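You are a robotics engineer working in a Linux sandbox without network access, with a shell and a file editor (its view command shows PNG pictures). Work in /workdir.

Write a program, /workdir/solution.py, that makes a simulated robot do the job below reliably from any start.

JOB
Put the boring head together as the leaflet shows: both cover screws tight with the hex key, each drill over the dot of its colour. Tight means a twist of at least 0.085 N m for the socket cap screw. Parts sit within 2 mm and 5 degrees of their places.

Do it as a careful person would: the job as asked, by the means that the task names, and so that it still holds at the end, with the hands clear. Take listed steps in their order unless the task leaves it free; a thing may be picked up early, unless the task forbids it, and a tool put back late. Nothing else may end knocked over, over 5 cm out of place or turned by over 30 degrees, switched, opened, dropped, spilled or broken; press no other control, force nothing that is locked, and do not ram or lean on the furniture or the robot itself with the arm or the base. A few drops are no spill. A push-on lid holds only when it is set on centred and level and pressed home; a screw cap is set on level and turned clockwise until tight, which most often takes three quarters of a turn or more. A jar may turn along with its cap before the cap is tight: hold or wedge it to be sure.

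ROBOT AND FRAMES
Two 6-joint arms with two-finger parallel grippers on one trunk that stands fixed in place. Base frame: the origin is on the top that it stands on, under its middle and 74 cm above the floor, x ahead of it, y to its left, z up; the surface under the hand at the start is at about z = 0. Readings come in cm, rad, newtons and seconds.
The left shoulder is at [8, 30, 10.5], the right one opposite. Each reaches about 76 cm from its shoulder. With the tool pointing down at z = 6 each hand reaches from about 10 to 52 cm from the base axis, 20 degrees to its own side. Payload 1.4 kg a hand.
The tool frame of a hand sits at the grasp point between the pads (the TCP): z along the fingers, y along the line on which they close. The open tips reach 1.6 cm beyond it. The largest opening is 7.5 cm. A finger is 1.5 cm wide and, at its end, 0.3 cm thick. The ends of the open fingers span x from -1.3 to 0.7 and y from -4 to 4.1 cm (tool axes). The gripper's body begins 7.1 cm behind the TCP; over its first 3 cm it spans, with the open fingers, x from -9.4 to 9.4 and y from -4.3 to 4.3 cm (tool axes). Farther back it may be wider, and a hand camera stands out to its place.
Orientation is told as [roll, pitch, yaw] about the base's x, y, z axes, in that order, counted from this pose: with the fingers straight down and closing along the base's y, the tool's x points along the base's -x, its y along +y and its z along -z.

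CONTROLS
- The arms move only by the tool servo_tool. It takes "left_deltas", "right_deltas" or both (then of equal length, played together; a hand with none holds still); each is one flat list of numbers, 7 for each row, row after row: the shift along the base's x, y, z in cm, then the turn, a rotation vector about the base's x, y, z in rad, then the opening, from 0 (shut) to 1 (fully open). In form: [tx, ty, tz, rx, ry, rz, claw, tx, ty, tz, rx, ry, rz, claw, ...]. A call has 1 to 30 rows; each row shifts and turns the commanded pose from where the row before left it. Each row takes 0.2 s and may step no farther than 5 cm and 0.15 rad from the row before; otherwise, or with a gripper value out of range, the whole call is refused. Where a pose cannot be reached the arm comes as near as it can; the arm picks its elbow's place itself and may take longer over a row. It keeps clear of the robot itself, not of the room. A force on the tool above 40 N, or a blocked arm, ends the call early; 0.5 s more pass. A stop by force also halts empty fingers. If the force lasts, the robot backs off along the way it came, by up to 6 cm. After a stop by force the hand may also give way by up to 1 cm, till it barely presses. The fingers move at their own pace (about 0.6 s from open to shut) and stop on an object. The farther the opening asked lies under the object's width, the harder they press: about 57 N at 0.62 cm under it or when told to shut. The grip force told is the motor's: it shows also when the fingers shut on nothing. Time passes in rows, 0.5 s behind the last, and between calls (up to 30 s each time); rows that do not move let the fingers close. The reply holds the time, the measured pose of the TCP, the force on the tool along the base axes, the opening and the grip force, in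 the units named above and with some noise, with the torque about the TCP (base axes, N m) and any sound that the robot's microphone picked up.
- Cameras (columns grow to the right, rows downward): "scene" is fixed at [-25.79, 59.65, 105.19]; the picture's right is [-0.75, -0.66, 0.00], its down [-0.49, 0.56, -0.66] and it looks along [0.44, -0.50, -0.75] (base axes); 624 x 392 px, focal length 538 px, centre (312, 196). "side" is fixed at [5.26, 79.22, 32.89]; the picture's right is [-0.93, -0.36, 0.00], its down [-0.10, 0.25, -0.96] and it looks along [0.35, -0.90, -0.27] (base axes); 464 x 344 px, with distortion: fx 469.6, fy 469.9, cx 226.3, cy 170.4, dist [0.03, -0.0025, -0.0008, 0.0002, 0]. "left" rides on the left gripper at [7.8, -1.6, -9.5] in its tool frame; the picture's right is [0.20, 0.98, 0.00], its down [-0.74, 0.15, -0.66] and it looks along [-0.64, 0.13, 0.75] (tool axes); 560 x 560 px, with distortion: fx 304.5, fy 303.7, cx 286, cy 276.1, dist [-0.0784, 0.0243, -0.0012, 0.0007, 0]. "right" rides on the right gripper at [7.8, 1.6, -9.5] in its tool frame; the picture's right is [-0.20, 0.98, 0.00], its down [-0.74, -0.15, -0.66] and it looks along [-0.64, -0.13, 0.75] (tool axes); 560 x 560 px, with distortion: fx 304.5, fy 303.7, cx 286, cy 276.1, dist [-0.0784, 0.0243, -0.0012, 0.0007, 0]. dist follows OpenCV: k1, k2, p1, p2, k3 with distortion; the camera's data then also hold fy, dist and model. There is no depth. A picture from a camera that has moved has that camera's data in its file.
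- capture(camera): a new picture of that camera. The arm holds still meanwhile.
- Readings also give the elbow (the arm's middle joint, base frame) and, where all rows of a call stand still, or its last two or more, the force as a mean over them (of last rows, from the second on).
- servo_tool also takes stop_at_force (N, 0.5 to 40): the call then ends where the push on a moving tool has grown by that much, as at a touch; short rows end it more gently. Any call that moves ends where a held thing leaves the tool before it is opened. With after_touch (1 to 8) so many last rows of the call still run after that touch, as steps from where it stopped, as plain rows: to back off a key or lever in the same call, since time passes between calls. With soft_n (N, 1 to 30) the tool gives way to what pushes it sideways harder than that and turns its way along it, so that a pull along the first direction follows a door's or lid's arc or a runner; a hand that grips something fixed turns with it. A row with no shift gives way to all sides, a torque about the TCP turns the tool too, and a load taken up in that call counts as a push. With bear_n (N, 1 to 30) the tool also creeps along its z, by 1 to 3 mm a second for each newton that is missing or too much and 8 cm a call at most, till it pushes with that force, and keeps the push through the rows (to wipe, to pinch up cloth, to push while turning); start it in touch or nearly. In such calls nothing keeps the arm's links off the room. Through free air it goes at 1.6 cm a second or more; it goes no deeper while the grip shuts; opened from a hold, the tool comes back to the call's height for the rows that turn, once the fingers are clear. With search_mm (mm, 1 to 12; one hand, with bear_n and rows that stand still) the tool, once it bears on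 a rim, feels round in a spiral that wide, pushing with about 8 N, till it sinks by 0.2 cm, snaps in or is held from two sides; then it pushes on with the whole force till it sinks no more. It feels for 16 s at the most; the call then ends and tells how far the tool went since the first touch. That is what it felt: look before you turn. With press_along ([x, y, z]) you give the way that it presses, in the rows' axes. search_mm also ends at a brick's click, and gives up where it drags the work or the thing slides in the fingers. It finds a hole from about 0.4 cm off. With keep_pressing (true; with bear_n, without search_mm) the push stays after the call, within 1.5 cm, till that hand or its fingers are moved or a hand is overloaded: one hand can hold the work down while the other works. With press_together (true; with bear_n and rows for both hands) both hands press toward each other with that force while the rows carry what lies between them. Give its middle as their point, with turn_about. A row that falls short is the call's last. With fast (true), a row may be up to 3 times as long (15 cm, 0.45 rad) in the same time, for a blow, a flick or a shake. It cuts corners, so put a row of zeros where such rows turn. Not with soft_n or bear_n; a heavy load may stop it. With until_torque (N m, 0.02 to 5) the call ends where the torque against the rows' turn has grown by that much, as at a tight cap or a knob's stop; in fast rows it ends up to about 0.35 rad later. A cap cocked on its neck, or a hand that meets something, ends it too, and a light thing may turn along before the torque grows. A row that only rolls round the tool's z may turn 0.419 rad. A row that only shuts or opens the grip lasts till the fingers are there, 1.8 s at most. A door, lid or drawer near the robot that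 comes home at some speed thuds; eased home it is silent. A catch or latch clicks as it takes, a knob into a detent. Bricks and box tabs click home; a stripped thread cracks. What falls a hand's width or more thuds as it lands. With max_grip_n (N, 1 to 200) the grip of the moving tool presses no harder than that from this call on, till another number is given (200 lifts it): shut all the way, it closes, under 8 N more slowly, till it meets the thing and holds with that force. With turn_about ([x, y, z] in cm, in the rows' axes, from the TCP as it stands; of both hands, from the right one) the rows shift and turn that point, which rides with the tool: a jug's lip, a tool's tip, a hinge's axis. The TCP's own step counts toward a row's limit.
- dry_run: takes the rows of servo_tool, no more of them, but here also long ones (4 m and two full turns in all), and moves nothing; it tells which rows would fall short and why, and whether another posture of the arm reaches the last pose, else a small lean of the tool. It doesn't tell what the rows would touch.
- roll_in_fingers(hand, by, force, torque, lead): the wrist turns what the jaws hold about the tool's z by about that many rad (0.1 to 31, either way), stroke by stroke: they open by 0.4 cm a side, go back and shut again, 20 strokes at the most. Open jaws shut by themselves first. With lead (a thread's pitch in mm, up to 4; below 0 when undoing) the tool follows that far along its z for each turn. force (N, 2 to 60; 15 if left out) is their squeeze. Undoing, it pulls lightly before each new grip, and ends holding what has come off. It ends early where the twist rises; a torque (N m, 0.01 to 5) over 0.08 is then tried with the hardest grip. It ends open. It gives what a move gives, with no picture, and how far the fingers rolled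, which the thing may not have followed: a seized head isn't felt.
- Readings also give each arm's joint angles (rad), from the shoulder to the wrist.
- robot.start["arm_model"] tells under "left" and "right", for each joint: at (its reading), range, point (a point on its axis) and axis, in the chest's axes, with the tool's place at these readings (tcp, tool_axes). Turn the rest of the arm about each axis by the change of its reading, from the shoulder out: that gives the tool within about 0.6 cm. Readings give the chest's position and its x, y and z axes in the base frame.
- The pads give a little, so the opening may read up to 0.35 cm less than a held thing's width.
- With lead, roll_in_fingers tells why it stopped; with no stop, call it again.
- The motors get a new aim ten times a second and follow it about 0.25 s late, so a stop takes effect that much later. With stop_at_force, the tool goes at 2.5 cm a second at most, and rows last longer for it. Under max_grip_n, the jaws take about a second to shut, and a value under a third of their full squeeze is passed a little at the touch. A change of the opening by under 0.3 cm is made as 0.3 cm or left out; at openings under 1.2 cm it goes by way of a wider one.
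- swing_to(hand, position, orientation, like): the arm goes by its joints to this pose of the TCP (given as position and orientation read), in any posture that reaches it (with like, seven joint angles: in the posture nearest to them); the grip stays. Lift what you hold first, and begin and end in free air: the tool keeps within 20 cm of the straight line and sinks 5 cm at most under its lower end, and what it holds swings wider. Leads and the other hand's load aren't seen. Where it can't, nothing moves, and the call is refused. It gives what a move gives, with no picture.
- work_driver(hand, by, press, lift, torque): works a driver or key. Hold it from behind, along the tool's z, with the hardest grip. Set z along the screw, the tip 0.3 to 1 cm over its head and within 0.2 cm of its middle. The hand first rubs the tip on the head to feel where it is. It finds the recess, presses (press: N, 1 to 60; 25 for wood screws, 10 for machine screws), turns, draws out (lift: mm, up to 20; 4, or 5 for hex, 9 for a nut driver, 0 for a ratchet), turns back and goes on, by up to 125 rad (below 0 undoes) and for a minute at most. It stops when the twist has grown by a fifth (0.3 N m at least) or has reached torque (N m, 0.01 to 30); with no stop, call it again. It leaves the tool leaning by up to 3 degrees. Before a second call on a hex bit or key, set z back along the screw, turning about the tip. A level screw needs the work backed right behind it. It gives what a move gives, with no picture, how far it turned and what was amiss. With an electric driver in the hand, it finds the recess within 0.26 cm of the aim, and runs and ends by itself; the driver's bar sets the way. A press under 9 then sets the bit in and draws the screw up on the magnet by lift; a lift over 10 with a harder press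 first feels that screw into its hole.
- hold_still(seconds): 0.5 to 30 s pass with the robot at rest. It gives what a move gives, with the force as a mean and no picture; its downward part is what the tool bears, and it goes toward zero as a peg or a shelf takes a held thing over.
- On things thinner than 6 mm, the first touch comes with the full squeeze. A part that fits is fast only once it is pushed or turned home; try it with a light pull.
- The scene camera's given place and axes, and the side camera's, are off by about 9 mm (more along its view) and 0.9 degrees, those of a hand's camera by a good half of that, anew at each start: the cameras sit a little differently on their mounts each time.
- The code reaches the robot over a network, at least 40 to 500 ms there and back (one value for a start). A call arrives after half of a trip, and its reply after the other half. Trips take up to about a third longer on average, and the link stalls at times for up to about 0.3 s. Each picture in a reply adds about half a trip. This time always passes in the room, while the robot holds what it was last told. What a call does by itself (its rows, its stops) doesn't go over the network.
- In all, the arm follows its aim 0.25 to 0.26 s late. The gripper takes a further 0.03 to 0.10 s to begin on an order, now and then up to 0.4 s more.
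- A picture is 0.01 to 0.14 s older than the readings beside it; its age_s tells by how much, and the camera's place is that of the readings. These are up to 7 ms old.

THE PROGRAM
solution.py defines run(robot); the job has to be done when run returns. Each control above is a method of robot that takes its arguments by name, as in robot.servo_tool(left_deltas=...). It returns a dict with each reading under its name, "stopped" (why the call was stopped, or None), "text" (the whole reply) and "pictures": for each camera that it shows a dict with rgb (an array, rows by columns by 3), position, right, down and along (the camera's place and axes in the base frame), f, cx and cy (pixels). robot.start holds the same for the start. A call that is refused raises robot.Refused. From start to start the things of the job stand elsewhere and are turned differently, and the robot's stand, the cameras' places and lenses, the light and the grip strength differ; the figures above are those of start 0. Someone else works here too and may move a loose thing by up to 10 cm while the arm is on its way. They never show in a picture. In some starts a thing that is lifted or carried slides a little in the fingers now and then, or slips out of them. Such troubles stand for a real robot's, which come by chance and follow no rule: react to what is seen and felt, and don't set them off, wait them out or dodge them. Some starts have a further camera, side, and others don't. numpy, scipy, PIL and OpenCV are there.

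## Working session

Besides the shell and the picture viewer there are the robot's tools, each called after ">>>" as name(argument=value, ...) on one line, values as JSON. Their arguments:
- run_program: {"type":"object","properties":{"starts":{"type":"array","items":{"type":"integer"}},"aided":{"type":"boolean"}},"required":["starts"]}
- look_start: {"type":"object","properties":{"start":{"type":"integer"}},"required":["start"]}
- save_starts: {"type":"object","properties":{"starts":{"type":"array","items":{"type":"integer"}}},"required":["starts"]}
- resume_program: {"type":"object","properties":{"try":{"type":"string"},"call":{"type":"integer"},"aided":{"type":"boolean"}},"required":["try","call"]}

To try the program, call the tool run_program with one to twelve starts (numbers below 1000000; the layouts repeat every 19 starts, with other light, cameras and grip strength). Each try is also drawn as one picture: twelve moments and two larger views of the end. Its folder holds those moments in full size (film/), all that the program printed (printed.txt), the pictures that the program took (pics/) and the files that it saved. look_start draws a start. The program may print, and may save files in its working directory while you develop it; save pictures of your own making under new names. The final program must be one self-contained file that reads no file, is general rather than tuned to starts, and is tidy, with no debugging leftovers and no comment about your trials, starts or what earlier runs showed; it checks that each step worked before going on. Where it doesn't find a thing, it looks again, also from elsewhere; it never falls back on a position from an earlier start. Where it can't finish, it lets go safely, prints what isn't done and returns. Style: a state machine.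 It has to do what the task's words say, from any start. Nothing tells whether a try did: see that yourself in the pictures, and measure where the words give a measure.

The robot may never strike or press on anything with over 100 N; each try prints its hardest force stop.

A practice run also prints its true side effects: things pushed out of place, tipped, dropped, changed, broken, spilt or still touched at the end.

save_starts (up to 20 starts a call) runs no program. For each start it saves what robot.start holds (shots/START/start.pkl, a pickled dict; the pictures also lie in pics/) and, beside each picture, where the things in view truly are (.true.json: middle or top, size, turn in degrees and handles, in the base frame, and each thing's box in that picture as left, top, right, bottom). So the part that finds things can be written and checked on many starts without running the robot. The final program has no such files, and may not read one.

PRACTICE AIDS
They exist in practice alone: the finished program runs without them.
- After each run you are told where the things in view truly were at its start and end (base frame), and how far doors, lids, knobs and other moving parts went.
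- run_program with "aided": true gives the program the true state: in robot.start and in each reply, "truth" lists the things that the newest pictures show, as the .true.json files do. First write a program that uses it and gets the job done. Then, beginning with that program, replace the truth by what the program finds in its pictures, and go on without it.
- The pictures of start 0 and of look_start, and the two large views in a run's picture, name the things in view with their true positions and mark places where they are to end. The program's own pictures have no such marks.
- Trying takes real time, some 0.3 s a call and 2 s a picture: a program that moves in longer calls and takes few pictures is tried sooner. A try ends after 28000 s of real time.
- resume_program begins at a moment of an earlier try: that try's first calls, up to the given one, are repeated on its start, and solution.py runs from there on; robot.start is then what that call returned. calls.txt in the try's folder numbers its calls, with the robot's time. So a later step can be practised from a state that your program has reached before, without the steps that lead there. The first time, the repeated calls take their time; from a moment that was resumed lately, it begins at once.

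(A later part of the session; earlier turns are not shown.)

```bash
cd /workdir; cat src/d_things.py
```

```text
# ---------------------------------------------------------------------------
# The kit, in its own frame: the origin is on the table under the middle of the housing as it is laid out
# ---------------------------------------------------------------------------

MAT_X, MAT_Y, MAT_TOP = (-15.97, 15.89), (-41.4, 38.44), 0.9
POCKET_FLOOR, BODY_TOP, COVER_THICKNESS = 3.14, 4.1, 0.8
BUSHINGS = [8.0 - 3.2 * k for k in range(6)]
SCREW_HOLES = [11.2, -11.2]
PIN_HOLE = -14.4
DOTS = np.array([(-2.9, y, 2.8) for y in BUSHINGS])
SPINDLE_RACK = [(x, y) for x in (-4.6, 2.0) for y in (18.6, 24.8, 31.0)]
DRILL_RACK = [(x, y) for x in (-3.0, 2.0) for y in (-23.0, -27.4, -31.8)]
SCREW_BLOCK = [(-10.0, 1.0), (-10.0, 5.5)]
PIN_BLOCK, KEY_BLOCK = (-10.0, -6.5), (10.5, -27.0)
COVER_STRIPS = shift(10.8, 0.0, 1.8)


def board_shape():
    """The table with the mat, and the racks and blocks that are fixed on it."""
    def block(at, half_x, half_y, top):
        return box((at[0] - half_x, at[0] + half_x), (at[1] - half_y, at[1] + half_y), (MAT_TOP, top), WOOD)

    solids = [
        box((-50, 40), (-70, 70), (-4, 0), WOOD),
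        box(MAT_X, MAT_Y, (0, MAT_TOP), WOOD), box(MAT_X, MAT_Y, (MAT_TOP, MAT_TOP + 0.02), MAT),
        block((-1.3, 24.8), 5.1, 8.0, 2.1), block((-0.5, -27.4), 3.8, 5.7, 2.5), block(KEY_BLOCK, 1.6, 1.6, 3.9),
        block(PIN_BLOCK, 1.3, 1.3, 2.3), block((-10.0, 3.25), 1.3, 3.55, 2.1), disc(0.45, (*PIN_BLOCK, 2.3), HOLE),
        block((10.77, 6.4), 3.16, 0.39, 1.78), block((10.77, -6.4), 3.16, 0.39, 1.78)]
    solids += [disc(0.53, (*at, 2.1), HOLE) for at in SPINDLE_RACK] + [disc(0.33, (*at, 2.1), HOLE) for at in SCREW_BLOCK]
    return Shape(solids)


def housing_shape():
    solids = [
        box((-3.76, 3.76), (-16.17, 13.13), (MAT_TOP, 1.4), GREEN), box((-1.58, 1.58), (-15.78, -12.6), (1.4, BODY_TOP), GREEN),
        box((-2.9, 2.9), (-12.6, 12.6), (1.4, POCKET_FLOOR), STEEL), box((-2.902, -2.9), (-10.03, 10.03), (1.87, 3.73), WHITE),
        disc(0.41, (0, PIN_HOLE, BODY_TOP), HOLE)]
    for side in (-1, 1):
        solids += [box(sorted((1.9 * side, 2.9 * side)), (-12.6, 12.6), (POCKET_FLOOR, BODY_TOP), STEEL),
                   box((-1.9, 1.9), sorted((9.9 * side, 12.6 * side)), (POCKET_FLOOR, BODY_TOP), STEEL)]
    for y, dot in zip(BUSHINGS, DOTS):
        solids += [disc(0.75, (0, y, POCKET_FLOOR), BRASS), disc(0.48, (0, y, POCKET_FLOOR), HOLE, layer=2),
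                   disc(0.69, dot, DOT, ry(math.pi / 2), layer=2)]
    return Shape(solids + [disc(0.29, (0, y, BODY_TOP), HOLE) for y in SCREW_HOLES])


def kit_shape(housing_pose):
    return Shape(BOARD.solids + HOUSING.placed(housing_pose))


BOARD, HOUSING = board_shape(), housing_shape()
LEAFLET = Shape([box((0, 0.4), (-24, 22), (0, 34), UNKNOWN)]).placed(shift(17.6) @ ry(0.45))
ROBOT_FEET = (Shape([rod(5.5, 0, 70, FINGER)]).solids
              + [solid for y in (-30, 30) for solid in Shape([rod(5.0, 0, 14, FINGER), box((-4, 4), (-10.5, 10.5), (0, 0.6), FINGER)]).placed(shift(6, y))])


LEANS = np.radians(np.arange(-105, 106, 7.5))


@dataclass(eq=False)
class Grip:
    """A way to take a part between the fingers."""
    height: float       # where along its axis they take it
    width: float        # its width there
    pads: tuple         # the points between the fingers, as x and z of the tool, that may meet this place
    turns: tuple = (np.eye(4),)     # how the part may be turned, with the fingers closing along y
    leans: tuple = tuple(LEANS)     # how the tool may lean about that line
    spare: float = 1.2  # how much wider than the part the fingers open
    cost: float = 0.0

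    @property
    def holds(self):
        """The poses that the part may have in the tool frame."""
        return np.array([shift(x, 0, z) @ DOWN @ ry(lean) @ turn @ shift(z=-self.height)
                         for lean in self.leans for x, z in self.pads for turn in self.turns])

    @property
    def opening(self):
        return min(self.width + self.spare, FULL_OPENING)


@dataclass(eq=False)
class Place:
    """A pose for a part, and how deep it then sits in a hole. A place in the housing counts from that."""
    offset: np.ndarray
    depth: float = 0.0
    housing: "Housing" = None

    @property
    def pose(self):
        return self.housing.pose @ self.offset if self.housing else self.offset

    def moved_to(self, pose):
        return replace(self, offset=self.offset @ inv(self.pose) @ pose)


@dataclass(eq=False)
class Kind:
    """A kind of part. Its frame has the origin at the middle of its foot and z up its axis, as it stands in its place."""
    name: str
    count: int
    shape: Shape
    colour: int         # the material by which it is spotted
    seats: list         # where it belongs in the housing
    sockets: list       # where the racks hold it
    tilts: tuple        # the tilts of its axis at which it can rest on a flat top, the likeliest first
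    stopover_tilts: tuple
    grips: list
    lift: float = 3.6   # how far straight up from a place the hand begins and ends
    is_round: bool = True

    def __post_init__(self):
        """Where there is little room, each grip can also be taken with the fingers barely open."""
        self.grips += [replace(grip, spare=0.5, cost=grip.cost + 2.5) for grip in self.grips]

    @cached_property
    def length(self):
        return float(self.shape.outline[:, 2].max())

    @property
    def middle(self):
        return UP * self.length / 2

    @cached_property
    def mark(self):
        """The middle of what shows its colour."""
        return self.shape.frames[self.shape.materials[:-1] == self.colour, :3, 3].mean(0)

    def resting(self, tilt, heading, place):
        """Its pose at rest on a top, with its middle over a place."""
        T = rz(heading) @ ry(tilt)
        middle = apply(T, self.middle)
        return shift(place[0] - middle[0], place[1] - middle[1], place[2] - apply(T, self.shape.outline)[:, 2].min()) @ T

    def spins(self, T):
        """The pose T in each of the spins about its axis in which it looks the same and may be held."""
        if not self.is_round:
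            return T @ rz(np.array([0, math.pi]))
        tilt = tilt_of(T)
        level = shift_by(T[:3, 3]) @ rz(heading_of(T)) @ ry(tilt)
        return level @ rz(np.arange(0, 2 * math.pi, math.pi / 12 if math.sin(tilt) < 0.3 else math.pi))

    def aligned(self, T, like):
        """The pose T, spun about its axis to come as near to the pose like as it can while it looks the same."""
        if self.is_round:
            return shift_by(T[:3, 3]) @ turn_onto(like[:3, 2], T[:3, 2]) @ shift_by(-like[:3, 3]) @ like
        return T if T[:3, 1] @ like[:3, 1] > 0 else T @ rz(math.pi)


def holes(spots, floor, top):
    return [Place(shift(*spot, floor), top - floor) for spot in spots]


def by_its_ends(length):
    """The grip for a part that lies along a wall."""
    turns = [rz(a) @ ry(math.pi / 2) for a in (math.pi / 2, -math.pi / 2)]
    return Grip(length / 2, length, ((0, 1.2), (0, 1.42)), turns, LEANS[8:21], spare=0.9, cost=3.0)


def drill_kind(name, colour):
    shape = Shape([rod(0.49, 0, 2.55, STEEL), rod(0.34, 2.55, 5.25, colour), rod(0.39, 5.25, 5.45, STEEL), rod(0.08, 5.45, 5.7, STEEL)])
    return Kind(name, 3, shape, colour, DRILL_SEATS, holes(DRILL_RACK, 1.2, 2.5), tilts=(0, 1.6), stopover_tilts=(0, 1.6),
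                grips=[Grip(4.4, 0.8, ((0, 0.3), (0, 1.15))), Grip(1.8, 0.98, ((0, 1.15),), cost=3.0), by_its_ends(5.7)])


DRILL_SEATS = holes([(0, y) for y in BUSHINGS], 5.3, 7.3)
TIGHT_SCREW_FOOT = 3.5
KEY_PLAY = 0.22     # in a socket: it makes the key lean in a shallow one
CROSSWISE = (rz(math.pi / 2),)
SCREW_PADS = ((0, 1.25), (0.3, 1.35), (-0.3, 1.35))
# Held by its handle, the key has its axis through the wrist's centre, so that the arm stays put while it turns the key.
HANDLE_GRIP = Grip(8.2, 1.35, ((-1.5, -2.5),), CROSSWISE, (0.2,), spare=2.0)

SHUT = Grip(0.0, 0.0, (), spare=0.0)

SPINDLE = Kind(
    "spindle", 6, Shape([rod(0.49, 0, 1.08, STEEL), rod(1.66, 1.08, 1.84, BRASS), rod(0.79, 1.84, 5.17, STEEL), disc(0.49, (0, 0, 5.17), HOLE)]),
    BRASS, holes([(0, y) for y in BUSHINGS[::-1]], 2.08, POCKET_FLOOR), holes(SPINDLE_RACK, 1.1, 2.1),
    tilts=(0, 0.78, 1.78), stopover_tilts=(0, 0.78, 1.78),
    grips=[Grip(3.9, 1.57, ((0, 0.3), (0, 0.9))), Grip(1.46, 3.3, ((0, 1.1),), cost=3.0), by_its_ends(5.17)])
COVER = Kind(
    "cover", 1, Shape([box((-2.72, 2.72), (-12.5, 12.5), (0, COVER_THICKNESS), STEEL)]
                      + [disc(0.81, (0, y, COVER_THICKNESS), HOLE) for y in BUSHINGS] + [disc(0.3, (0, y, COVER_THICKNESS), HOLE) for y in SCREW_HOLES]),
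    STEEL, [Place(shift(z=BODY_TOP), 3.15)], [Place(COVER_STRIPS)],
    tilts=(0,), stopover_tilts=(), grips=[Grip(0.45, 5.44, ((0, 1.25), (0.3, 1.25)), CROSSWISE, spare=2.0)], lift=4.0, is_round=False)
SCREW = Kind(
    "screw", 2, Shape([rod(0.275, 0.04, 1.4, BLACK), rod(0.47, 1.4, 1.97, BLACK)]),
    BLACK, holes([(0, y) for y in SCREW_HOLES[::-1]], 4.0, BODY_TOP + COVER_THICKNESS), holes(SCREW_BLOCK, 0.9, 2.1),
    tilts=(1.4, 0.7, math.pi), stopover_tilts=(1.4,),
    grips=[Grip(1.7, 1.0, SCREW_PADS), Grip(0.65, 0.55, ((0, 1.3), (0, 1.42)), leans=LEANS[2::3], cost=3.0), by_its_ends(2.0)])
KEY = Kind(
    "key", 1, Shape([rod(0.28, 0.07, 7.4, STEEL)] + Shape(rounded_box((0.8, 3.6, 0.8), 0.3, YELLOW)).placed(shift(z=8.2))),
    YELLOW, [], holes([KEY_BLOCK], 1.1, 3.9) + holes(SCREW_BLOCK, 1.2, 2.1),
    tilts=(1.5,), stopover_tilts=(), grips=[HANDLE_GRIP, Grip(5.5, 0.55, ((0, 1.1),), cost=3.0)], lift=5.8, is_round=False)
RED_DRILL, BLACK_DRILL = drill_kind("red drill", RED), drill_kind("black drill", BLACK)
PIN = Kind(
    "index pin", 1, Shape([rod(0.375, 0, 1.83, BRASS), rod(0.68, 1.83, 3.45, BRASS), rod(0.22, 3.45, 4.9, BRASS)]),
    BRASS, holes([(0, PIN_HOLE)], 2.27, BODY_TOP), holes([PIN_BLOCK], 0.9, 2.3),
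    tilts=(0, 1.42, 1.85), stopover_tilts=(0, 1.42),
    grips=[Grip(2.75, 1.36, ((0, 0.9), (0, 1.1))), Grip(4.3, 0.5, ((0, 1.1),), cost=2.0), by_its_ends(4.9)])
KINDS = (SPINDLE, COVER, SCREW, KEY, RED_DRILL, BLACK_DRILL, PIN)


class Housing:
    """The body of the head. It stands loose on the mat, and its seats go with it when it slides."""

    def __init__(self):
        self.pose = np.eye(4)
        own = {seat: replace(seat, housing=self) for kind in KINDS for seat in kind.seats}
        self.seats = {kind: [own[seat] for seat in kind.seats] for kind in KINDS}

    @property
    def solids(self):
        return HOUSING.placed(self.pose)

    def slides(self, pivot):
        """The twists about a pivot by which a push may slide it, as columns."""
        return np.array([(0.3, 0, 0, 0, 0, 0), (0, 0.3, 0, 0, 0, 0), 0.02 * np.r_[np.cross(UP, pivot - self.pose[:3, 3]), UP]]).T


@dataclass(eq=False)
class Part:
    kind: Kind
    pose: np.ndarray
    seen_from: float = math.inf     # the distance from which its pose was measured
    seat: Place = None      # where it sits in the housing, once it does
    doubts: int = 0         # how many pictures in a row have not shown it there
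    tight: bool = False

    @property
    def solids(self):
        return self.kind.shape.placed(self.pose)

    @property
    def middle(self):
        return apply(self.pose, self.kind.middle)

    def update(self, pose, seen_from, housing):
        """Takes over a measured pose, and notes whether that is one of its seats."""
        self.pose, self.seen_from, self.doubts, self.seat = pose, seen_from, 0, None
        for seat in housing.seats[self.kind]:
            gaps = apply(pose, self.kind.shape.outline) - apply(self.kind.aligned(seat.pose, pose), self.kind.shape.outline)
            if seen_from < 30 and norm(gaps[:, :2]).mean() < 0.2 and -0.7 < gaps[:, 2].max() < 0.16:
                self.seat = seat


# ---------------------------------------------------------------------------
# The gripper, in the tool frame; a finger's y counts outward from its inner face
# ---------------------------------------------------------------------------

FULL_OPENING = 7.5
# Cross-sections of a finger from its tip to its root: z, x of its front and back edges, x of its ridge, and its thickness there.
FINGER_SECTIONS = ((1.6, 0.55, -0.48, 0.6, 0.26), (0.2, 0.7, -1.75, 0.6, 0.5), (-1.96, 0.95, -3.7, 0.6, 1.1),
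                   (-3.6, 1.15, -6.0, 0.6, 1.85), (-5.3, 1.3, -10.5, 0.6, 3.0))
FINGER_OUTLINE = np.array([(-3.7, 0.13, -1.96), (-1.75, 0, 0.2), (-0.48, 0, 1.58), (0.53, 0.01, 1.6),
                           (0.61, 0.26, 1.6), (0.61, 0.75, -1.13), (0.61, 1.6, -3.18)])
FINGER_OUTLINE_POINTS = (20, 20, 10, 4, 30, 30)
FINGER_CORNERS = np.array([[(front, 0, z), (ridge, thick, z), (back, 0.15 + thick * 0.25, z), (back, 0, z)]
                           for z, front, back, ridge, thick in FINGER_SECTIONS])
WRIST_BALLS = np.array([(3.5, 0, 0, 4.0), (7.0, 0, 0, 4.0), (0, 0, 7.4, 5.0), (0, 0, 0, 4.5)])


def both_fingers(points, width):
    points = points + (0, width / 2, 0)
    return np.array([points, points * (1, -1, 1)])


def finger_skin():
    """Points on a finger's surface, closer together toward its tip, each with the berth that it should be given."""
    rows = []
    for lower, upper, spacing in zip(FINGER_CORNERS, FINGER_CORNERS[1:], (0.45, 0.7, 1.0, 1.3)):
        for ring in np.linspace(lower, upper, math.ceil((lower[0, 2] - upper[0, 2]) / spacing), endpoint=False):
            for a, b in zip(ring, np.roll(ring, -1, 0)):
                rows.extend(np.linspace(a, b, math.ceil(norm(b - a) / spacing), endpoint=False))
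    points = np.array(rows)
    return points, np.interp(-points[:, 2], (-1.6, 0, 5), (0, 0.08, 0.5))


FINGER_SKIN, FINGER_BERTH = finger_skin()


def gripper_balls(width, mount):
    """Balls, as rows of x, y, z and radius, that cover the fingers, the gripper's body and its camera."""
    fingers = np.c_[both_fingers(FINGER_SKIN, width).reshape(-1, 3), np.tile(FINGER_BERTH, 2)]
    rail = [(x, y, -6.6, 1.7) for x in np.linspace(-10, 0.3, 6) for y in np.linspace(-1, 1, 6) * max(4.3, width / 2 + 2)]
    motor = [(-4.4, 0, z, 3.8) for z in (-10, -13)]
    camera = [(*point, 2.1) for point in np.linspace((0, 0, -9.5), mount[:3, 3] + (0.7, 0, -0.8), 5)]
    return np.vstack([fingers, rail, motor, camera])


def hide_behind_gripper(picture, width):
    """Shortens the sight of a picture, whose pose is in the tool frame, where the gripper is in the way."""
    rows, cols = picture.sight.shape
    rays = picture.rays(np.moveaxis(np.mgrid[0.5:rows:2, 0.5:cols:2][::-1], 0, -1)).astype(np.float32)
    sight = np.full(rays.shape[:2], FAR, np.float32)
    pieces = [both_fingers(FINGER_CORNERS[k:k + 2].reshape(-1, 3), width) for k in range(len(FINGER_CORNERS) - 1)]
    body = np.array([(x, y, z) for x in (-11, 1.4) for y in (-8, 8) for z in (-8, -5.0)])
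    for corners in [finger for pair in pieces for finger in pair] + [body]:
        pixels = picture.project(corners) / 2
        (u0, v0), (u1, v1) = pixels.min(0).clip(0).astype(int), pixels.max(0).clip(0, FAR).astype(int) + 2
        planes = ConvexHull(corners).equations
        toward = rays[v0:v1, u0:u1] @ planes[:, :3].T + 1e-9
        meets = -(planes[:, :3] @ picture.eye + planes[:, 3]) / toward
        enter, leave = np.where(toward < 0, meets, 0).max(-1), np.where(toward > 0, meets, FAR).min(-1)
        sight[v0:v1, u0:u1] = np.minimum(sight[v0:v1, u0:u1], np.where(enter < leave, enter, FAR))
    sight = cv2.resize(cv2.erode(sight, np.ones((3, 3))), (cols, rows), interpolation=cv2.INTER_NEAREST)
    picture.sight = np.minimum(picture.sight, sight)


class FingerOutline:
    """The edges of the two fingers that the hand's own camera sees against the background."""

    def __init__(self, width):
        steps = np.concatenate([k + (np.arange(n) + 0.5) / n for k, n in enumerate(FINGER_OUTLINE_POINTS)])
        k = steps.astype(int)
        tangents = FINGER_OUTLINE[k + 1] - FINGER_OUTLINE[k]
        self.points = both_fingers(FINGER_OUTLINE[k] + tangents * (steps - k)[:, None], width).reshape(-1, 3)
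        self.tangents = np.vstack([tangents, tangents * (-1, 1, -1)])

    def visible_edges(self, picture, T, others):
        world = apply(T, self.points)
        along = picture.project(world + 0.01 * self.tangents @ T[:3, :3].T) - picture.project(world)
        return self.points, unit(along) @ QUARTER_TURN, np.array([[BACKGROUND], [FINGER]]).repeat(len(world), 1)
```

```bash
cd /workdir; cat src/f_planning.py; cat dev/harness.py dev/core.py
```

```text
# ---------------------------------------------------------------------------
# Planning: ways through the room, and grasps that serve at both ends of a carry
# ---------------------------------------------------------------------------

BERTH = 2.0             # kept from everything on the way, where the two ends allow it
JOINT_RESERVE = 0.07
CARRY_COST = 2.5


def clearance(room, hand, joints, balls, limit=BERTH):
    """How far, up to a limit, the hand and its wrist stay from everything in the room, for rows of joint angles."""
    tools, small = hand.calibration.tool(joints), balls[:, 3] < 1
    large = np.concatenate([apply(tools, balls[~small, :3]), apply(hand.calibration.wrist(joints), WRIST_BALLS[:, :3])], -2)
    radii = np.r_[balls[~small, 3], WRIST_BALLS[:, 3]]
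    return np.minimum((room.distance(apply(tools, balls[small, :3]), limit + 0.5) - balls[small, 3]).min(-1),
                      (room.distance(large, limit + radii.max()) - radii).min(-1))


def sweep(joints):
    """How far the hand has gone at each point of a path of joint angles."""
    corners = apply(forward(joints), [(0, 0, 2), (8, 0, -10), (-9, 0, -6)])
    return np.r_[0, np.cumsum(norm(np.diff(corners, axis=0)).max(1))]


def densify(corners, spacing=0.8):
    legs = [np.linspace(a, b, math.ceil(sweep(np.linspace(a, b, 5))[-1] / spacing) + 1)[1:] for a, b in zip(corners, corners[1:])]
    return np.vstack([corners[0]] + legs)


def raised(joints, height):
    """Joint angles with the tool higher up, leaning outward as far as the arm needs for it."""
    T = shift(z=height) @ forward(joints)
    outward = apply(rz(joints[0]), (0, -1, 0))
    options = inverse(twisted(T, np.linspace(0, 0.6, 13)[:, None] * np.r_[0, 0, 0, outward], T[:3, 3]))
    good = np.flatnonzero(joint_margin(options) > min(JOINT_RESERVE, joint_margin(joints) - 1e-6))
    return options[good[0]] if len(good) else joints - (0, height / 45, 0, 0, 0, 0)


def find_route(room, hand, goal):
    """A path of joint angles from where the hand is to a goal, as short as a good berth allows."""
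    start, balls = hand.aim, hand.balls()
    ends = clearance(room, hand, np.array([start, goal]), balls)
    heights = (0, 2, 4, 7, 11)
    options = [[start, raised(start, a), raised(goal, b), goal] for a in heights for b in heights]
    options += [[start, raised(start, a), raised((start + goal) / 2, b), raised(goal, a), goal] for a in heights[1:] for b in (8, 14, 20)]
    random = np.random.default_rng(0)
    for _ in range(60):
        via = raised((start + goal) / 2, 8) + random.normal(0, 0.3, 6)
        options.append([start, raised(start, random.choice(heights)), via.clip(JOINTS_LOW + 0.1, JOINTS_HIGH - 0.1),
                        raised(goal, random.choice(heights)), goal])
    best, best_cost = None, math.inf
    for k, corners in enumerate(options):
        if best is not None and k >= len(options) - 60 and best_cost < 1.5 * sweep(best)[-1]:
            break
        if sweep(np.array(corners))[-1] > best_cost:
            continue
        path = densify(corners)
        gone = sweep(path)
        if gone[-1] < best_cost:
            clear = clearance(room, hand, path, balls)
            wanted = np.minimum(BERTH, np.minimum(ends[0] + 0.35 * gone, ends[1] + 0.35 * (gone[-1] - gone)))
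            cost = gone[-1] + 25 * np.maximum(wanted - clear, 0).sum()
            if cost < best_cost and (clear > np.minimum(wanted - 0.25, wanted / 2)).all():
                best, best_cost = path, cost
    if best is None:
        raise Trouble(f"the {hand.name} hand finds no clear way")
    return best


@dataclass(eq=False)
class Grasp:
    """A hand with a grip, and the poses in the tool frame that a part may have in it."""
    hand: Hand
    grip: Grip
    holds: np.ndarray
    is_made: bool = False       # the part is in the fingers already, so they have room around it

    def costs(self, room, kind, poses, least=0.02):
        """The cost of taking or leaving a part with each hold at each pose; infinite where the arm can't or the hand would touch."""
        hand, tools = self.hand, poses @ inv(self.holds)[:, None]
        joints = hand.calibration.joints(shift(z=np.linspace(0, 3.2, 3))[:, None, None] @ tools)
        margin = (joint_margin(joints) + np.linspace(0, 0.06, 3)[:, None, None]).min(0)     # higher up, the tool may lean
        balls = hand.balls(self.grip.opening)
        lowest = (apply(tools, balls[::5, :3])[..., 2] - balls[::5, 3]).min(-1)
        good = (margin > 0.03 + least / 3) & (tools[..., 2, 2] < -0.3) & (lowest > least)
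        costs = np.full(margin.shape, np.inf)
        if good.any():
            joints, room = joints[:, good], room if self.is_made else Shape(room.solids + kind.shape.placed(poses[0]))
            clear = clearance(room, hand, joints[0], balls, 0.6)
            clear[clear > least] = np.minimum(clear[clear > least], clearance(room, hand, joints[1:, clear > least], balls, 0.6).min(0))
            cost = (np.interp(margin[good], (0.0, 0.1, 0.3), (4, 1, 0)) + 3 * np.maximum(0.5 - clear, 0) + angle(tools[good][:, :3, 2], -UP) ** 2
                    + 0.3 * joints[0, :, 4] ** 2 + 0.1 * joints[0, :, 5] ** 2)
            costs[good] = np.where(clear > least, cost, np.inf)
        return costs


@dataclass(eq=False)
class Station:
    """The poses that a part may have at a place, and a function from a grasp to its costs there by hold and pose."""
    place: Place
    poses: np.ndarray
    costs: Callable


@dataclass(eq=False)
class Carry:
    """A hand takes a part at one pose and leaves it at a place, with the part's pose in the tool frame in between."""
    hand: Hand = None
    grip: Grip = None
    hold: np.ndarray = None
    take: np.ndarray = None
    put: Place = None
    cost: float = math.inf


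def cost_of(chain):
    return sum(carry.cost for carry in chain)


class Planner:
    """Plans the carries of a part, which lies on the bench or is in a hand. With whim, it tries other holds than the best."""

    def __init__(self, room, hands, part, stopovers, whim=0.0):
        self.room, self.kind, self.whim = room, part.kind, whim
        self.grasps = [Grasp(hand, grip, grip.holds) for grip in part.kind.grips for hand in hands]
        self.stopovers = [self.station(place) for place in stopovers]
        self.start = self.station(Place(part.pose))
        for hand in hands:
            if hand.held is part:
                self.grasps.append(Grasp(hand, hand.grip, part.pose[None], is_made=True))
                self.start = Station(None, np.eye(4)[None], lambda grasp: np.array([[0 if grasp is self.grasps[-1] else np.inf]]))

    def station(self, place):
        poses = self.kind.spins(place.pose)

        def costs(grasp):
            plain = grasp.costs(self.room, self.kind, poses)
            return plain + self.whim * np.random.default_rng(round(100 * self.whim)).random(plain.shape)

        return Station(place, poses, cache(costs))

    def carry(self, start, end):
        best = Carry()
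        for grasp in self.grasps:
            if grasp.grip.cost + CARRY_COST < best.cost and np.isfinite(start.costs(grasp)).any():
                first, second = start.costs(grasp), end.costs(grasp)
                totals = first.min(1) + second.min(1) + grasp.grip.cost + CARRY_COST
                k = totals.argmin()
                if totals[k] < best.cost:
                    best = Carry(grasp.hand, grasp.grip, grasp.holds[k], start.poses[first[k].argmin()],
                                 end.place.moved_to(end.poses[second[k].argmin()]), totals[k])
        return best

    def to(self, goal):
        """The cheapest chain of carries to a station, by way of one or two stopovers if that is better."""
        best = [self.carry(self.start, goal)]
        if cost_of(best) > 2 * CARRY_COST + 1:
            inward = [(stop, self.carry(self.start, stop)) for stop in self.stopovers]
            inward = [(stop, carry) for stop, carry in inward if carry.cost < math.inf]
            best = min([best] + [[carry, self.carry(stop, goal)] for stop, carry in inward], key=cost_of)
            if inward and cost_of(best) > 3 * CARRY_COST + 6:
                outward = [(stop, self.carry(stop, goal)) for stop in self.stopovers]
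                best = min([best] + [[first, self.carry(a, b), last] for a, first in inward for b, last in outward if last.cost < math.inf],
                           key=cost_of)
        return best

    def aside(self):
        """The cheapest carry to any stopover."""
        return [min([Carry()] + [self.carry(self.start, stop) for stop in self.stopovers], key=lambda carry: carry.cost)]


@dataclass(eq=False)
class Push:
    """A hand with shut fingers goes down to a pose beside a part and moves on from there along a level way."""
    hand: Hand = None
    start: np.ndarray = None
    way: np.ndarray = None
    cost: float = math.inf


def plan_push(room, hands, part, whim):
    """The push that takes a part, which no grip can get at, to where there is most room around it."""
    things, random = Shape([solid for solid in room.solids if solid[2].max() < 30]), np.random.default_rng(round(100 * whim))
    skin, lengths, best = apply(part.pose, part.kind.shape.skin), np.arange(0, 5.1, 0.5), Push()
    low, high = skin[:, 2].min(), min(skin[:, 2].max(), skin[:, 2].min() + 2.5)
    turns = (rz(np.arange(0, 2 * math.pi, math.pi / 4))[:, None] @ ry(np.array([-0.45, 0, 0.45]))).reshape(-1, 4, 4) @ DOWN @ shift(z=-1.6)
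    for along in rz(np.arange(0, 2 * math.pi, math.pi / 8)):
        ways = lengths[:, None] * along[:3, 0]
        gaps = things.distance(skin + ways[:, None], 2.5).min(1)
        gains = gaps - 0.05 * lengths - 0.1 * abs(part.middle[0] + ways[:, 0] + 4)
        gains[(lengths < 1.5) | (np.minimum.accumulate(gaps) < min(gaps[0], 0) - 0.1)] = -np.inf
        way, cost = ways[gains.argmax()], whim * random.random() - 3 * gains.max()
        if cost < best.cost:
            local = (skin - part.middle) @ along[:3, :3]
            behind = part.middle + along[:3, 0] * (local[abs(local[:, 1]) < 0.8, 0].min() - 0.9)
            tools = (shift(*behind[:2], low + (high - low) * np.array([0.2, 0.4, 0.7]))[:, None] @ turns).reshape(-1, 4, 4)
            for hand in hands:
                grasp = Grasp(hand, SHUT, inv(tools) @ part.pose)
                costs = cost + sum(grasp.costs(room, part.kind, shift_by(share * way)[None] @ part.pose)[:, 0] for share in (0, 0.5, 1)) / 3
                costs += tools[:, 2, 3] - tools[:, 2, 3].min()
                if costs.min() < best.cost:
                    best = Push(hand, tools[costs.argmin()], way + 0.5 * along[:3, 0], costs.min())
    return best


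import core, traceback
from core import *
class Dev:
    truth=None; limit=2400; org=None; all=[]; n=0; npic=0; pic=None; fits=[]; out='.'; t=0; draw=True; verbose=True; file=sys.stdout
class Recorder:
    def __init__(s,robot):
        s._r=robot; s.start=robot.start; s.Refused=robot.Refused; s._f=open('calls.pkl','wb'); s._dump('start',{},robot.start)
    def _dump(s,name,kw,r):
        r=dict(r); r['pictures']={k:{**v,'rgb':cv2.imencode('.png',v['rgb'])[1]} for k,v in (r.get('pictures') or {}).items()}
        pickle.dump((name,kw,r),s._f); s._f.flush()
    def __getattr__(s,name):
        def call(**kw):
            r=getattr(s._r,name)(**kw); s._dump(name,kw,r); after(name,kw,r); return r
        return call
def after(name,kw,r):
    Dev.n+=1; Dev.t=r.get('time_s',Dev.t)
    if Dev.t>Dev.limit: raise End('time limit')
    if name=='capture': Dev.truth=r.get('truth')
    ex=[l for l in r.get('text','').split('\n') if ('reach' in l or 'short' in l or 'would meet' in l or 'sound' in l)]
    if ex or r.get('stopped'): dbg(f'  !! {name}',r.get('stopped'),[e[:200] for e in ex])
def dbg(*a):
    if Dev.verbose: print(f'#{Dev.n} p{Dev.npic} {Dev.t:.0f}s',*a,flush=True,file=Dev.file)
def records(run):
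    f=open(glob.glob(f'/workdir/runs/{run}*/calls.pkl')[0],'rb')
    while True:
        try: name,kw,r=pickle.load(f)
        except EOFError: return
        for v in r['pictures'].values(): v['rgb']=cv2.imdecode(v['rgb'],1)
        yield name,kw,r
class End(BaseException): pass
class Replayer:
    class Refused(Exception): pass
    def __init__(s,run,skip=0):
        s._g=records(run); s.start=next(s._g)[2]
        for _ in range(skip): next(s._g)
    def __getattr__(s,name):
        def call(**kw):
            try: n,k,r=next(s._g)
            except StopIteration: raise End('log ends')
            if n!=name: raise End(f'diverged at {Dev.n}: {n} recorded, {name} called')
            after(name,kw,r); return r
        return call
def flush():
    if Dev.pic is not None and Dev.draw:
        os.makedirs(Dev.out+'/ov',exist_ok=True); cv2.imwrite(f'{Dev.out}/ov/{Dev.npic:03d}.jpg',overlay(Dev.pic,Dev.fits,2,(20,20,600,430)),[cv2.IMWRITE_JPEG_QUALITY,88])
    Dev.pic=None; Dev.fits=[]
_fe=core.fit_edges
_em=EdgeMatches.__init__
def em(s,*a): _em(s,*a); Dev.em=s
EdgeMatches.__init__=em
def fe(shape,*a,**k):
    f=_fe(shape,*a,**k); f.matches=[Dev.em] if f.count else []
    if Dev.draw and shape is not BOARD and shape is not HOUSING: mark(f); Dev.fits.append(f)
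    f.shape=shape; Dev.last=f; Dev.all=Dev.all[-5:]+[f]; return f
core.fit_edges=fit_edges=fe
_cap=Hand.capture
def cap(self):
    flush(); Dev.npic+=1; Dev.pic=_cap(self); return Dev.pic
Hand.capture=cap
_learn=Calibration.learn
def learn(self,q,ways,camera,cov):
    T=self.tool(q,ways); Dev.innov=dd(camera@inv(self.mount),T)+f' s{Dev.last.support:.2f} n{Dev.last.count}'; _learn(self,q,ways,camera,cov)
Calibration.learn=learn
_look=Bench.look
def look(self,hand,*a,**k):
    Dev.innov=None; p=_look(self,hand,*a,**k)
    if Dev.verbose>1 or Dev.innov is None: dbg('look',hand.name,Dev.innov or f'no kit fit s{Dev.last.support:.2f} n{Dev.last.count}')
    return p
Bench.look=look
def _ids():
    d={}
    for k in KINDS:
        d[k.name]=k
        for n in ('seats','sockets','grips'):
            for i,o in enumerate(getattr(k,n)): d[f'{k.name}.{n}.{i}']=o
    return d
def save(obj,name):
    ids={id(o):k for k,o in _ids().items()}
    class P(pickle.Pickler):
        def persistent_id(s,o):
            if isinstance(o,(Recorder,Replayer)): return 'robot'
            if id(o) in ids: return ids[id(o)]
            if isinstance(o,Fit): return 'none'
        def reducer_override(s,o):
            if isinstance(o,Picture): return (object.__new__,(Picture,),{k:(v.astype(np.float16) if k=='sight' else v) for k,v in o.__dict__.items() if k not in ('rgb','likelihood')})
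            return NotImplemented
    import gzip
    with gzip.open(name,'wb',1) as f: P(f).dump((obj,Dev.n,Dev.npic))
def load(name,robot):
    import gzip
    ids=_ids()
    class U(pickle.Unpickler):
        def persistent_load(s,i): return robot if i=='robot' else None if i=='none' else ids[i]
    obj,Dev.n,Dev.npic=U(gzip.open(glob.glob(name)[0],'rb')).load(); return obj
def launch(robot,main):
    t=time.time(); Dev.file=open('log.txt','w'); dbg(time.strftime('%X'))
    try: main(Recorder(robot))
    except End as e: print(e)
    except Exception: traceback.print_exc(file=sys.stdout)
    flush(); import resource; print(f'real {time.time()-t:.0f}s cpu {time.process_time():.0f}s calls {Dev.n} pics {Dev.npic} mem {resource.getrusage(0).ru_maxrss//1024}')
def replay(run,main,skip=0):
    Dev.out='/workdir/v'
    try: main(Replayer(run,skip))
    except End as e: print(e)
    flush()
def resume(name,robot):
    b=load('/workdir/runs/'+name,robot); bench=b.bench
    if 'left_position' in robot.start:
        for h in bench.hands:
            old=h.joints; h.note(robot.start)
            if abs(h.joints-old).max()>0.003: h.aim=h.joints
    return b
import glob,pickle,sys,os,time
for _f in sorted(glob.glob('/workdir/src/[a-y]_*.py')):
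    exec(compile(open(_f).read(),_f,'exec'),globals())
np.set_printoptions(precision=2,suppress=True,linewidth=170)
cv2.setNumThreads(1)
from mont import mont
ORIG={0:(37.5,-5),3:(32.5,5),18:(32.5,5),4:(32.5,-10),5:(37.5,0),7:(32.5,-5),9:(37.5,10),10:(32.5,10),13:(32.5,10),15:(32.5,10),16:(37.5,-5)}
def overlay(pic,fits,scale=1,crop=None):
    im=cv2.resize((255*(pic.rgb[:,:,::-1]/255)**0.75).astype(np.uint8),None,fx=scale,fy=scale,interpolation=cv2.INTER_CUBIC)
    for fit in fits:
        if not hasattr(fit,'marks'): mark(fit)
        for p,px,s in fit.marks:
            if p!=id(pic): continue
            for q,w in zip(px,s):
                c=tuple(np.rint((q+0.5)*scale-0.5).astype(int)); cv2.circle(im,c,0 if scale<3 else 1,(0,255,0) if w>0.4 else (0,0,255),-1)
    if crop is not None: x0,y0,x1,y1=[int(max(0,c)*scale) for c in crop]; im=im[y0:y1,x0:x1]
    return im
def mark(fit): fit.marks=[(id(m.picture),m.picture.project(apply(fit.pose,m.points)),m.found(fit.pose)) for m in fit.matches]
def ph(T):
    "place, tilt, heading"
    return f"[{T[0,3]:.2f} {T[1,3]:.2f} {T[2,3]:.2f}] t{math.degrees(angle(T[:3,2],UP)):.1f} h{math.degrees(math.atan2(T[1,2],T[0,2])):.0f}"
def dd(A,B):
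    d=difference(A,B); return f"{d[:3]} {np.degrees(d[3:]).round(1)}"
```

```bash
cd /workdir; sed -n 215,366p src/c_vision.py; sed -n 1,40p src/a_geometry.py
```

```text
        """Points on the edges and along the sides of the rods."""
        return np.vstack([self.edges(eye)[0][::5] for eye in FAR * np.eye(3)[:2]])

    def visible_edges(self, picture, T, others):
        """The edge points that stand out clearly in a picture, their normals there and the materials on their two sides."""
        eye = picture.eye
        points, tangents = self.edges(apply(inv(T), eye))
        world = apply(T, points)
        pixels, depth = picture.project(world), norm(world - eye)
        along = picture.project(world + 0.01 * tangents @ T[:3, :3].T) - pixels
        keep = np.flatnonzero(picture.shows(pixels, depth) & (norm(along) > 0.02))
        scene = Shape(self.placed(T) + list(others))
        keep = keep[scene.cast(eye, unit(world[keep] - eye))[0] > depth[keep] - 0.04]
        across = unit(along[keep]) @ QUARTER_TURN
        probes = pixels[keep] + np.array([-2.2, -0.4, 0.4, 2.2])[:, None, None] * across
        distance, solid, face = (a.reshape(4, -1) for a in scene.cast(eye, picture.rays(probes.reshape(-1, 2))))
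        material = np.where(picture.shows(probes, distance - 1), scene.materials[solid], FINGER)
        look = np.where(material == FINGER, -1, material * 3 + face * (material != YELLOW))
        step = abs(distance[1] - distance[2]) > 0.05 * depth[keep]
        clear = ((look[1] != look[2]) | step) & (look[0] == look[1]) & (look[2] == look[3])
        clear &= (material[1] != UNKNOWN) | (material[2] != UNKNOWN)
        clear &= picture.shows(probes[0], depth[keep]) & picture.shows(probes[3], depth[keep])
        return points[keep[clear]], across[clear], material[1:3, clear]


class EdgeMatches:
    """The edge points of a shape that a picture should show, each with the picture's edges near it."""

    def __init__(self, picture, shape, T, others, reach):
        self.picture = picture
        self.points, self.across, self.sides = shape.visible_edges(picture, T, others)
        self.pixels = picture.project(apply(T, self.points))
        if len(self.points):
            self.search(reach)

    def search(self, reach):
        """Finds the steps in colour across each edge and rates them by the materials on their two sides."""
        picture = self.picture
        s = np.arange(-reach - 1.5, reach + 1.6, 0.5)
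        line = self.pixels[:, None] + s[None, :, None] * self.across[:, None]
        along = self.across[:, None, ::-1] * [1, -1]
        profile = sum(cv2.remap(picture.rgb, (line + k * along).astype(np.float32), None, cv2.INTER_LINEAR) for k in (-1, 0, 1)) / 3
        profile = cv2.GaussianBlur(profile, (5, 1), 0.9)
        slope = norm(profile[:, 2:] - profile[:, :-2])
        before, peak, after = slope[:, :-2], slope[:, 1:-1], slope[:, 2:]
        self.offsets = s[2:-2] + 0.25 * (after - before) / np.maximum(2 * peak - before - after, 1e-3)
        line, side = line[:, 2:-2], 2.0 * self.across[:, None]
        fits = picture.rate(line - side, self.sides[0][:, None]) * picture.rate(line + side, self.sides[1][:, None])
        strength = peak ** 2 / (peak ** 2 + 12.0 ** 2)
        self.weights = ((peak > before) & (peak >= after) & picture.shows(line, 0)) * strength * fits / (fits + 0.02)
        self.offsets[self.weights == 0] = 0

    def pull(self, T, sigma):
        """How far, in pixels, each point has to go to meet its edge, and how sure that is."""
        gone = ((self.picture.project(apply(T, self.points)) - self.pixels) * self.across).sum(1)
        gaps = self.offsets - gone[:, None]
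        weights = self.weights * np.exp(-0.5 * (gaps / sigma) ** 2)
        total = weights.sum(1)
        return (weights * gaps).sum(1) / (total + 1e-9), total / (total + 0.15)

    def found(self, T):
        """How surely each point lies on an edge, allowing for a shape that is a little off from the real thing."""
        slack = 0.025 * self.picture.f / norm(apply(T, self.points) - self.picture.eye)
        return self.pull(T, np.hypot(0.6, slack)[:, None])[1]

    def jacobian(self, T, pivot):
        camera = self.picture.pose
        world = apply(T, self.points)
        local = apply(inv(camera), world)
        g = np.c_[self.across, -(self.across * local[:, :2]).sum(1) / local[:, 2]] * (self.picture.f / local[:, 2:])
        g = g @ camera[:3, :3].T
        return np.c_[g, np.cross(world - pivot, g)]


@dataclass
class Fit:
    pose: np.ndarray
    freedom: np.ndarray
    amounts: np.ndarray         # how far it went from the first guess in each of its freedoms
    doubts: np.ndarray          # the covariance of these amounts
    found: float                # how many of the expected edge points were found
    count: int                  # how many were expected

    @property
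    def covariance(self):
        """Of a twist about the fit's pivot."""
        return self.freedom @ self.doubts @ self.freedom.T

    @property
    def support(self):
        return self.found / max(self.count, 1)

    @property
    def strain(self):
        return norm(self.amounts)

    @property
    def is_good(self):
        return self.count >= 12 and self.support > 0.46 + 0.8 / math.sqrt(self.count)

    @property
    def is_bad(self):
        return self.count >= 30 and self.support < 0.44


def fit_edges(shape, guess, freedom, pivot, picture, others=(), sigmas=(4.0, 2.0, 1.0)):
    """Moves a shape until its edges lie on those of a picture.

    The columns of freedom are the twists about pivot that it may make, each one standard deviation long.
    """
    x, T = np.zeros(freedom.shape[1]), guess
    for sigma in sigmas:
        matches = EdgeMatches(picture, shape, T, others, math.ceil(2.5 * sigma + 1))
        if not len(matches.points):
            return Fit(T, freedom, x, np.eye(len(x)), 0.0, 0)
        for _ in range(6):
            gaps, sure = matches.pull(T, sigma)
            J = matches.jacobian(T, pivot + (freedom @ x)[:3]) @ freedom
            sure = sure / (sigma ** 2 * (0.5 + sure.sum() / 150))
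            information = np.eye(len(x)) + J.T @ (J * sure[:, None])
            x = x + np.linalg.solve(information, J.T @ (gaps * sure) - x)
            T = twisted(guess, freedom @ x, pivot)
    return Fit(T, freedom, x, inv(information), float(matches.found(T).sum()), len(matches.points))


def fit_colours(shape, guess, freedom, pivot, picture, others=()):
    """Rough search for the pose at which the faces of a shape lie on their colours in a picture."""
    rows, cols = picture.sight.shape
    rays, eye = picture.rays(np.mgrid[-40:cols + 40:6, -40:rows + 40:6].reshape(2, -1).T), picture.eye
    scene = Shape(shape.placed(guess) + list(others))
    distance, solid, _ = scene.cast(eye, rays)
    keep = (solid < len(shape.solids)) & (scene.materials[solid] != UNKNOWN)
    points, materials = (eye + rays * distance[:, None])[keep], scene.materials[solid[keep]]
    if len(points) < 50:
        return guess
    random = np.random.default_rng(0)
    keep = random.random(len(points)) < np.where(materials <= WOOD, 600, 250) / np.bincount(materials)[materials]
    points, materials = points[keep], materials[keep]
    rating = np.where(picture.sight < FAR, np.float32(-0.15), np.minimum(np.log((picture.likelihood + 0.03) * 5), 0))
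    for layer in rating:
        layer[:] = cv2.GaussianBlur(layer, (0, 0), 2.0)
    mean, spread = np.zeros(freedom.shape[1]), np.eye(freedom.shape[1])
    for _ in range(16):
        trials = random.multivariate_normal(mean, spread, 400)
        pixels = picture.project(apply(twisted(np.eye(4), trials @ freedom.T, pivot), points))
        scores = rating[(materials,) + picture.index(pixels)].sum(1) - 1.5 * (trials ** 2).sum(1)
        best = trials[np.argsort(scores)[-50:]]
        spread = 0.85 * (best - mean).T @ (best - mean) / len(best) + 0.15 * spread
        mean = best.mean(0)
    return twisted(guess, freedom @ mean, pivot)


import math
from dataclasses import dataclass, replace
from enum import Enum, auto
from functools import cache, cached_property
from typing import Callable

import cv2
import numpy as np
from scipy.spatial import ConvexHull
from scipy.spatial.transform import Rotation

# ---------------------------------------------------------------------------
# Poses: 4 x 4 matrices or stacks of them, in cm and rad
# ---------------------------------------------------------------------------

UP = np.array([0.0, 0.0, 1.0])


def about(axis, a):
    a = np.asarray(a, float)
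    i, j = (axis + 1) % 3, (axis + 2) % 3
    T = np.zeros(a.shape + (4, 4))
    T[..., axis, axis] = T[..., 3, 3] = 1
    T[..., i, i] = T[..., j, j] = np.cos(a)
    T[..., j, i], T[..., i, j] = np.sin(a), -np.sin(a)
    return T


def rx(a):
    return about(0, a)


def ry(a):
    return about(1, a)


def rz(a):
    return about(2, a)
```

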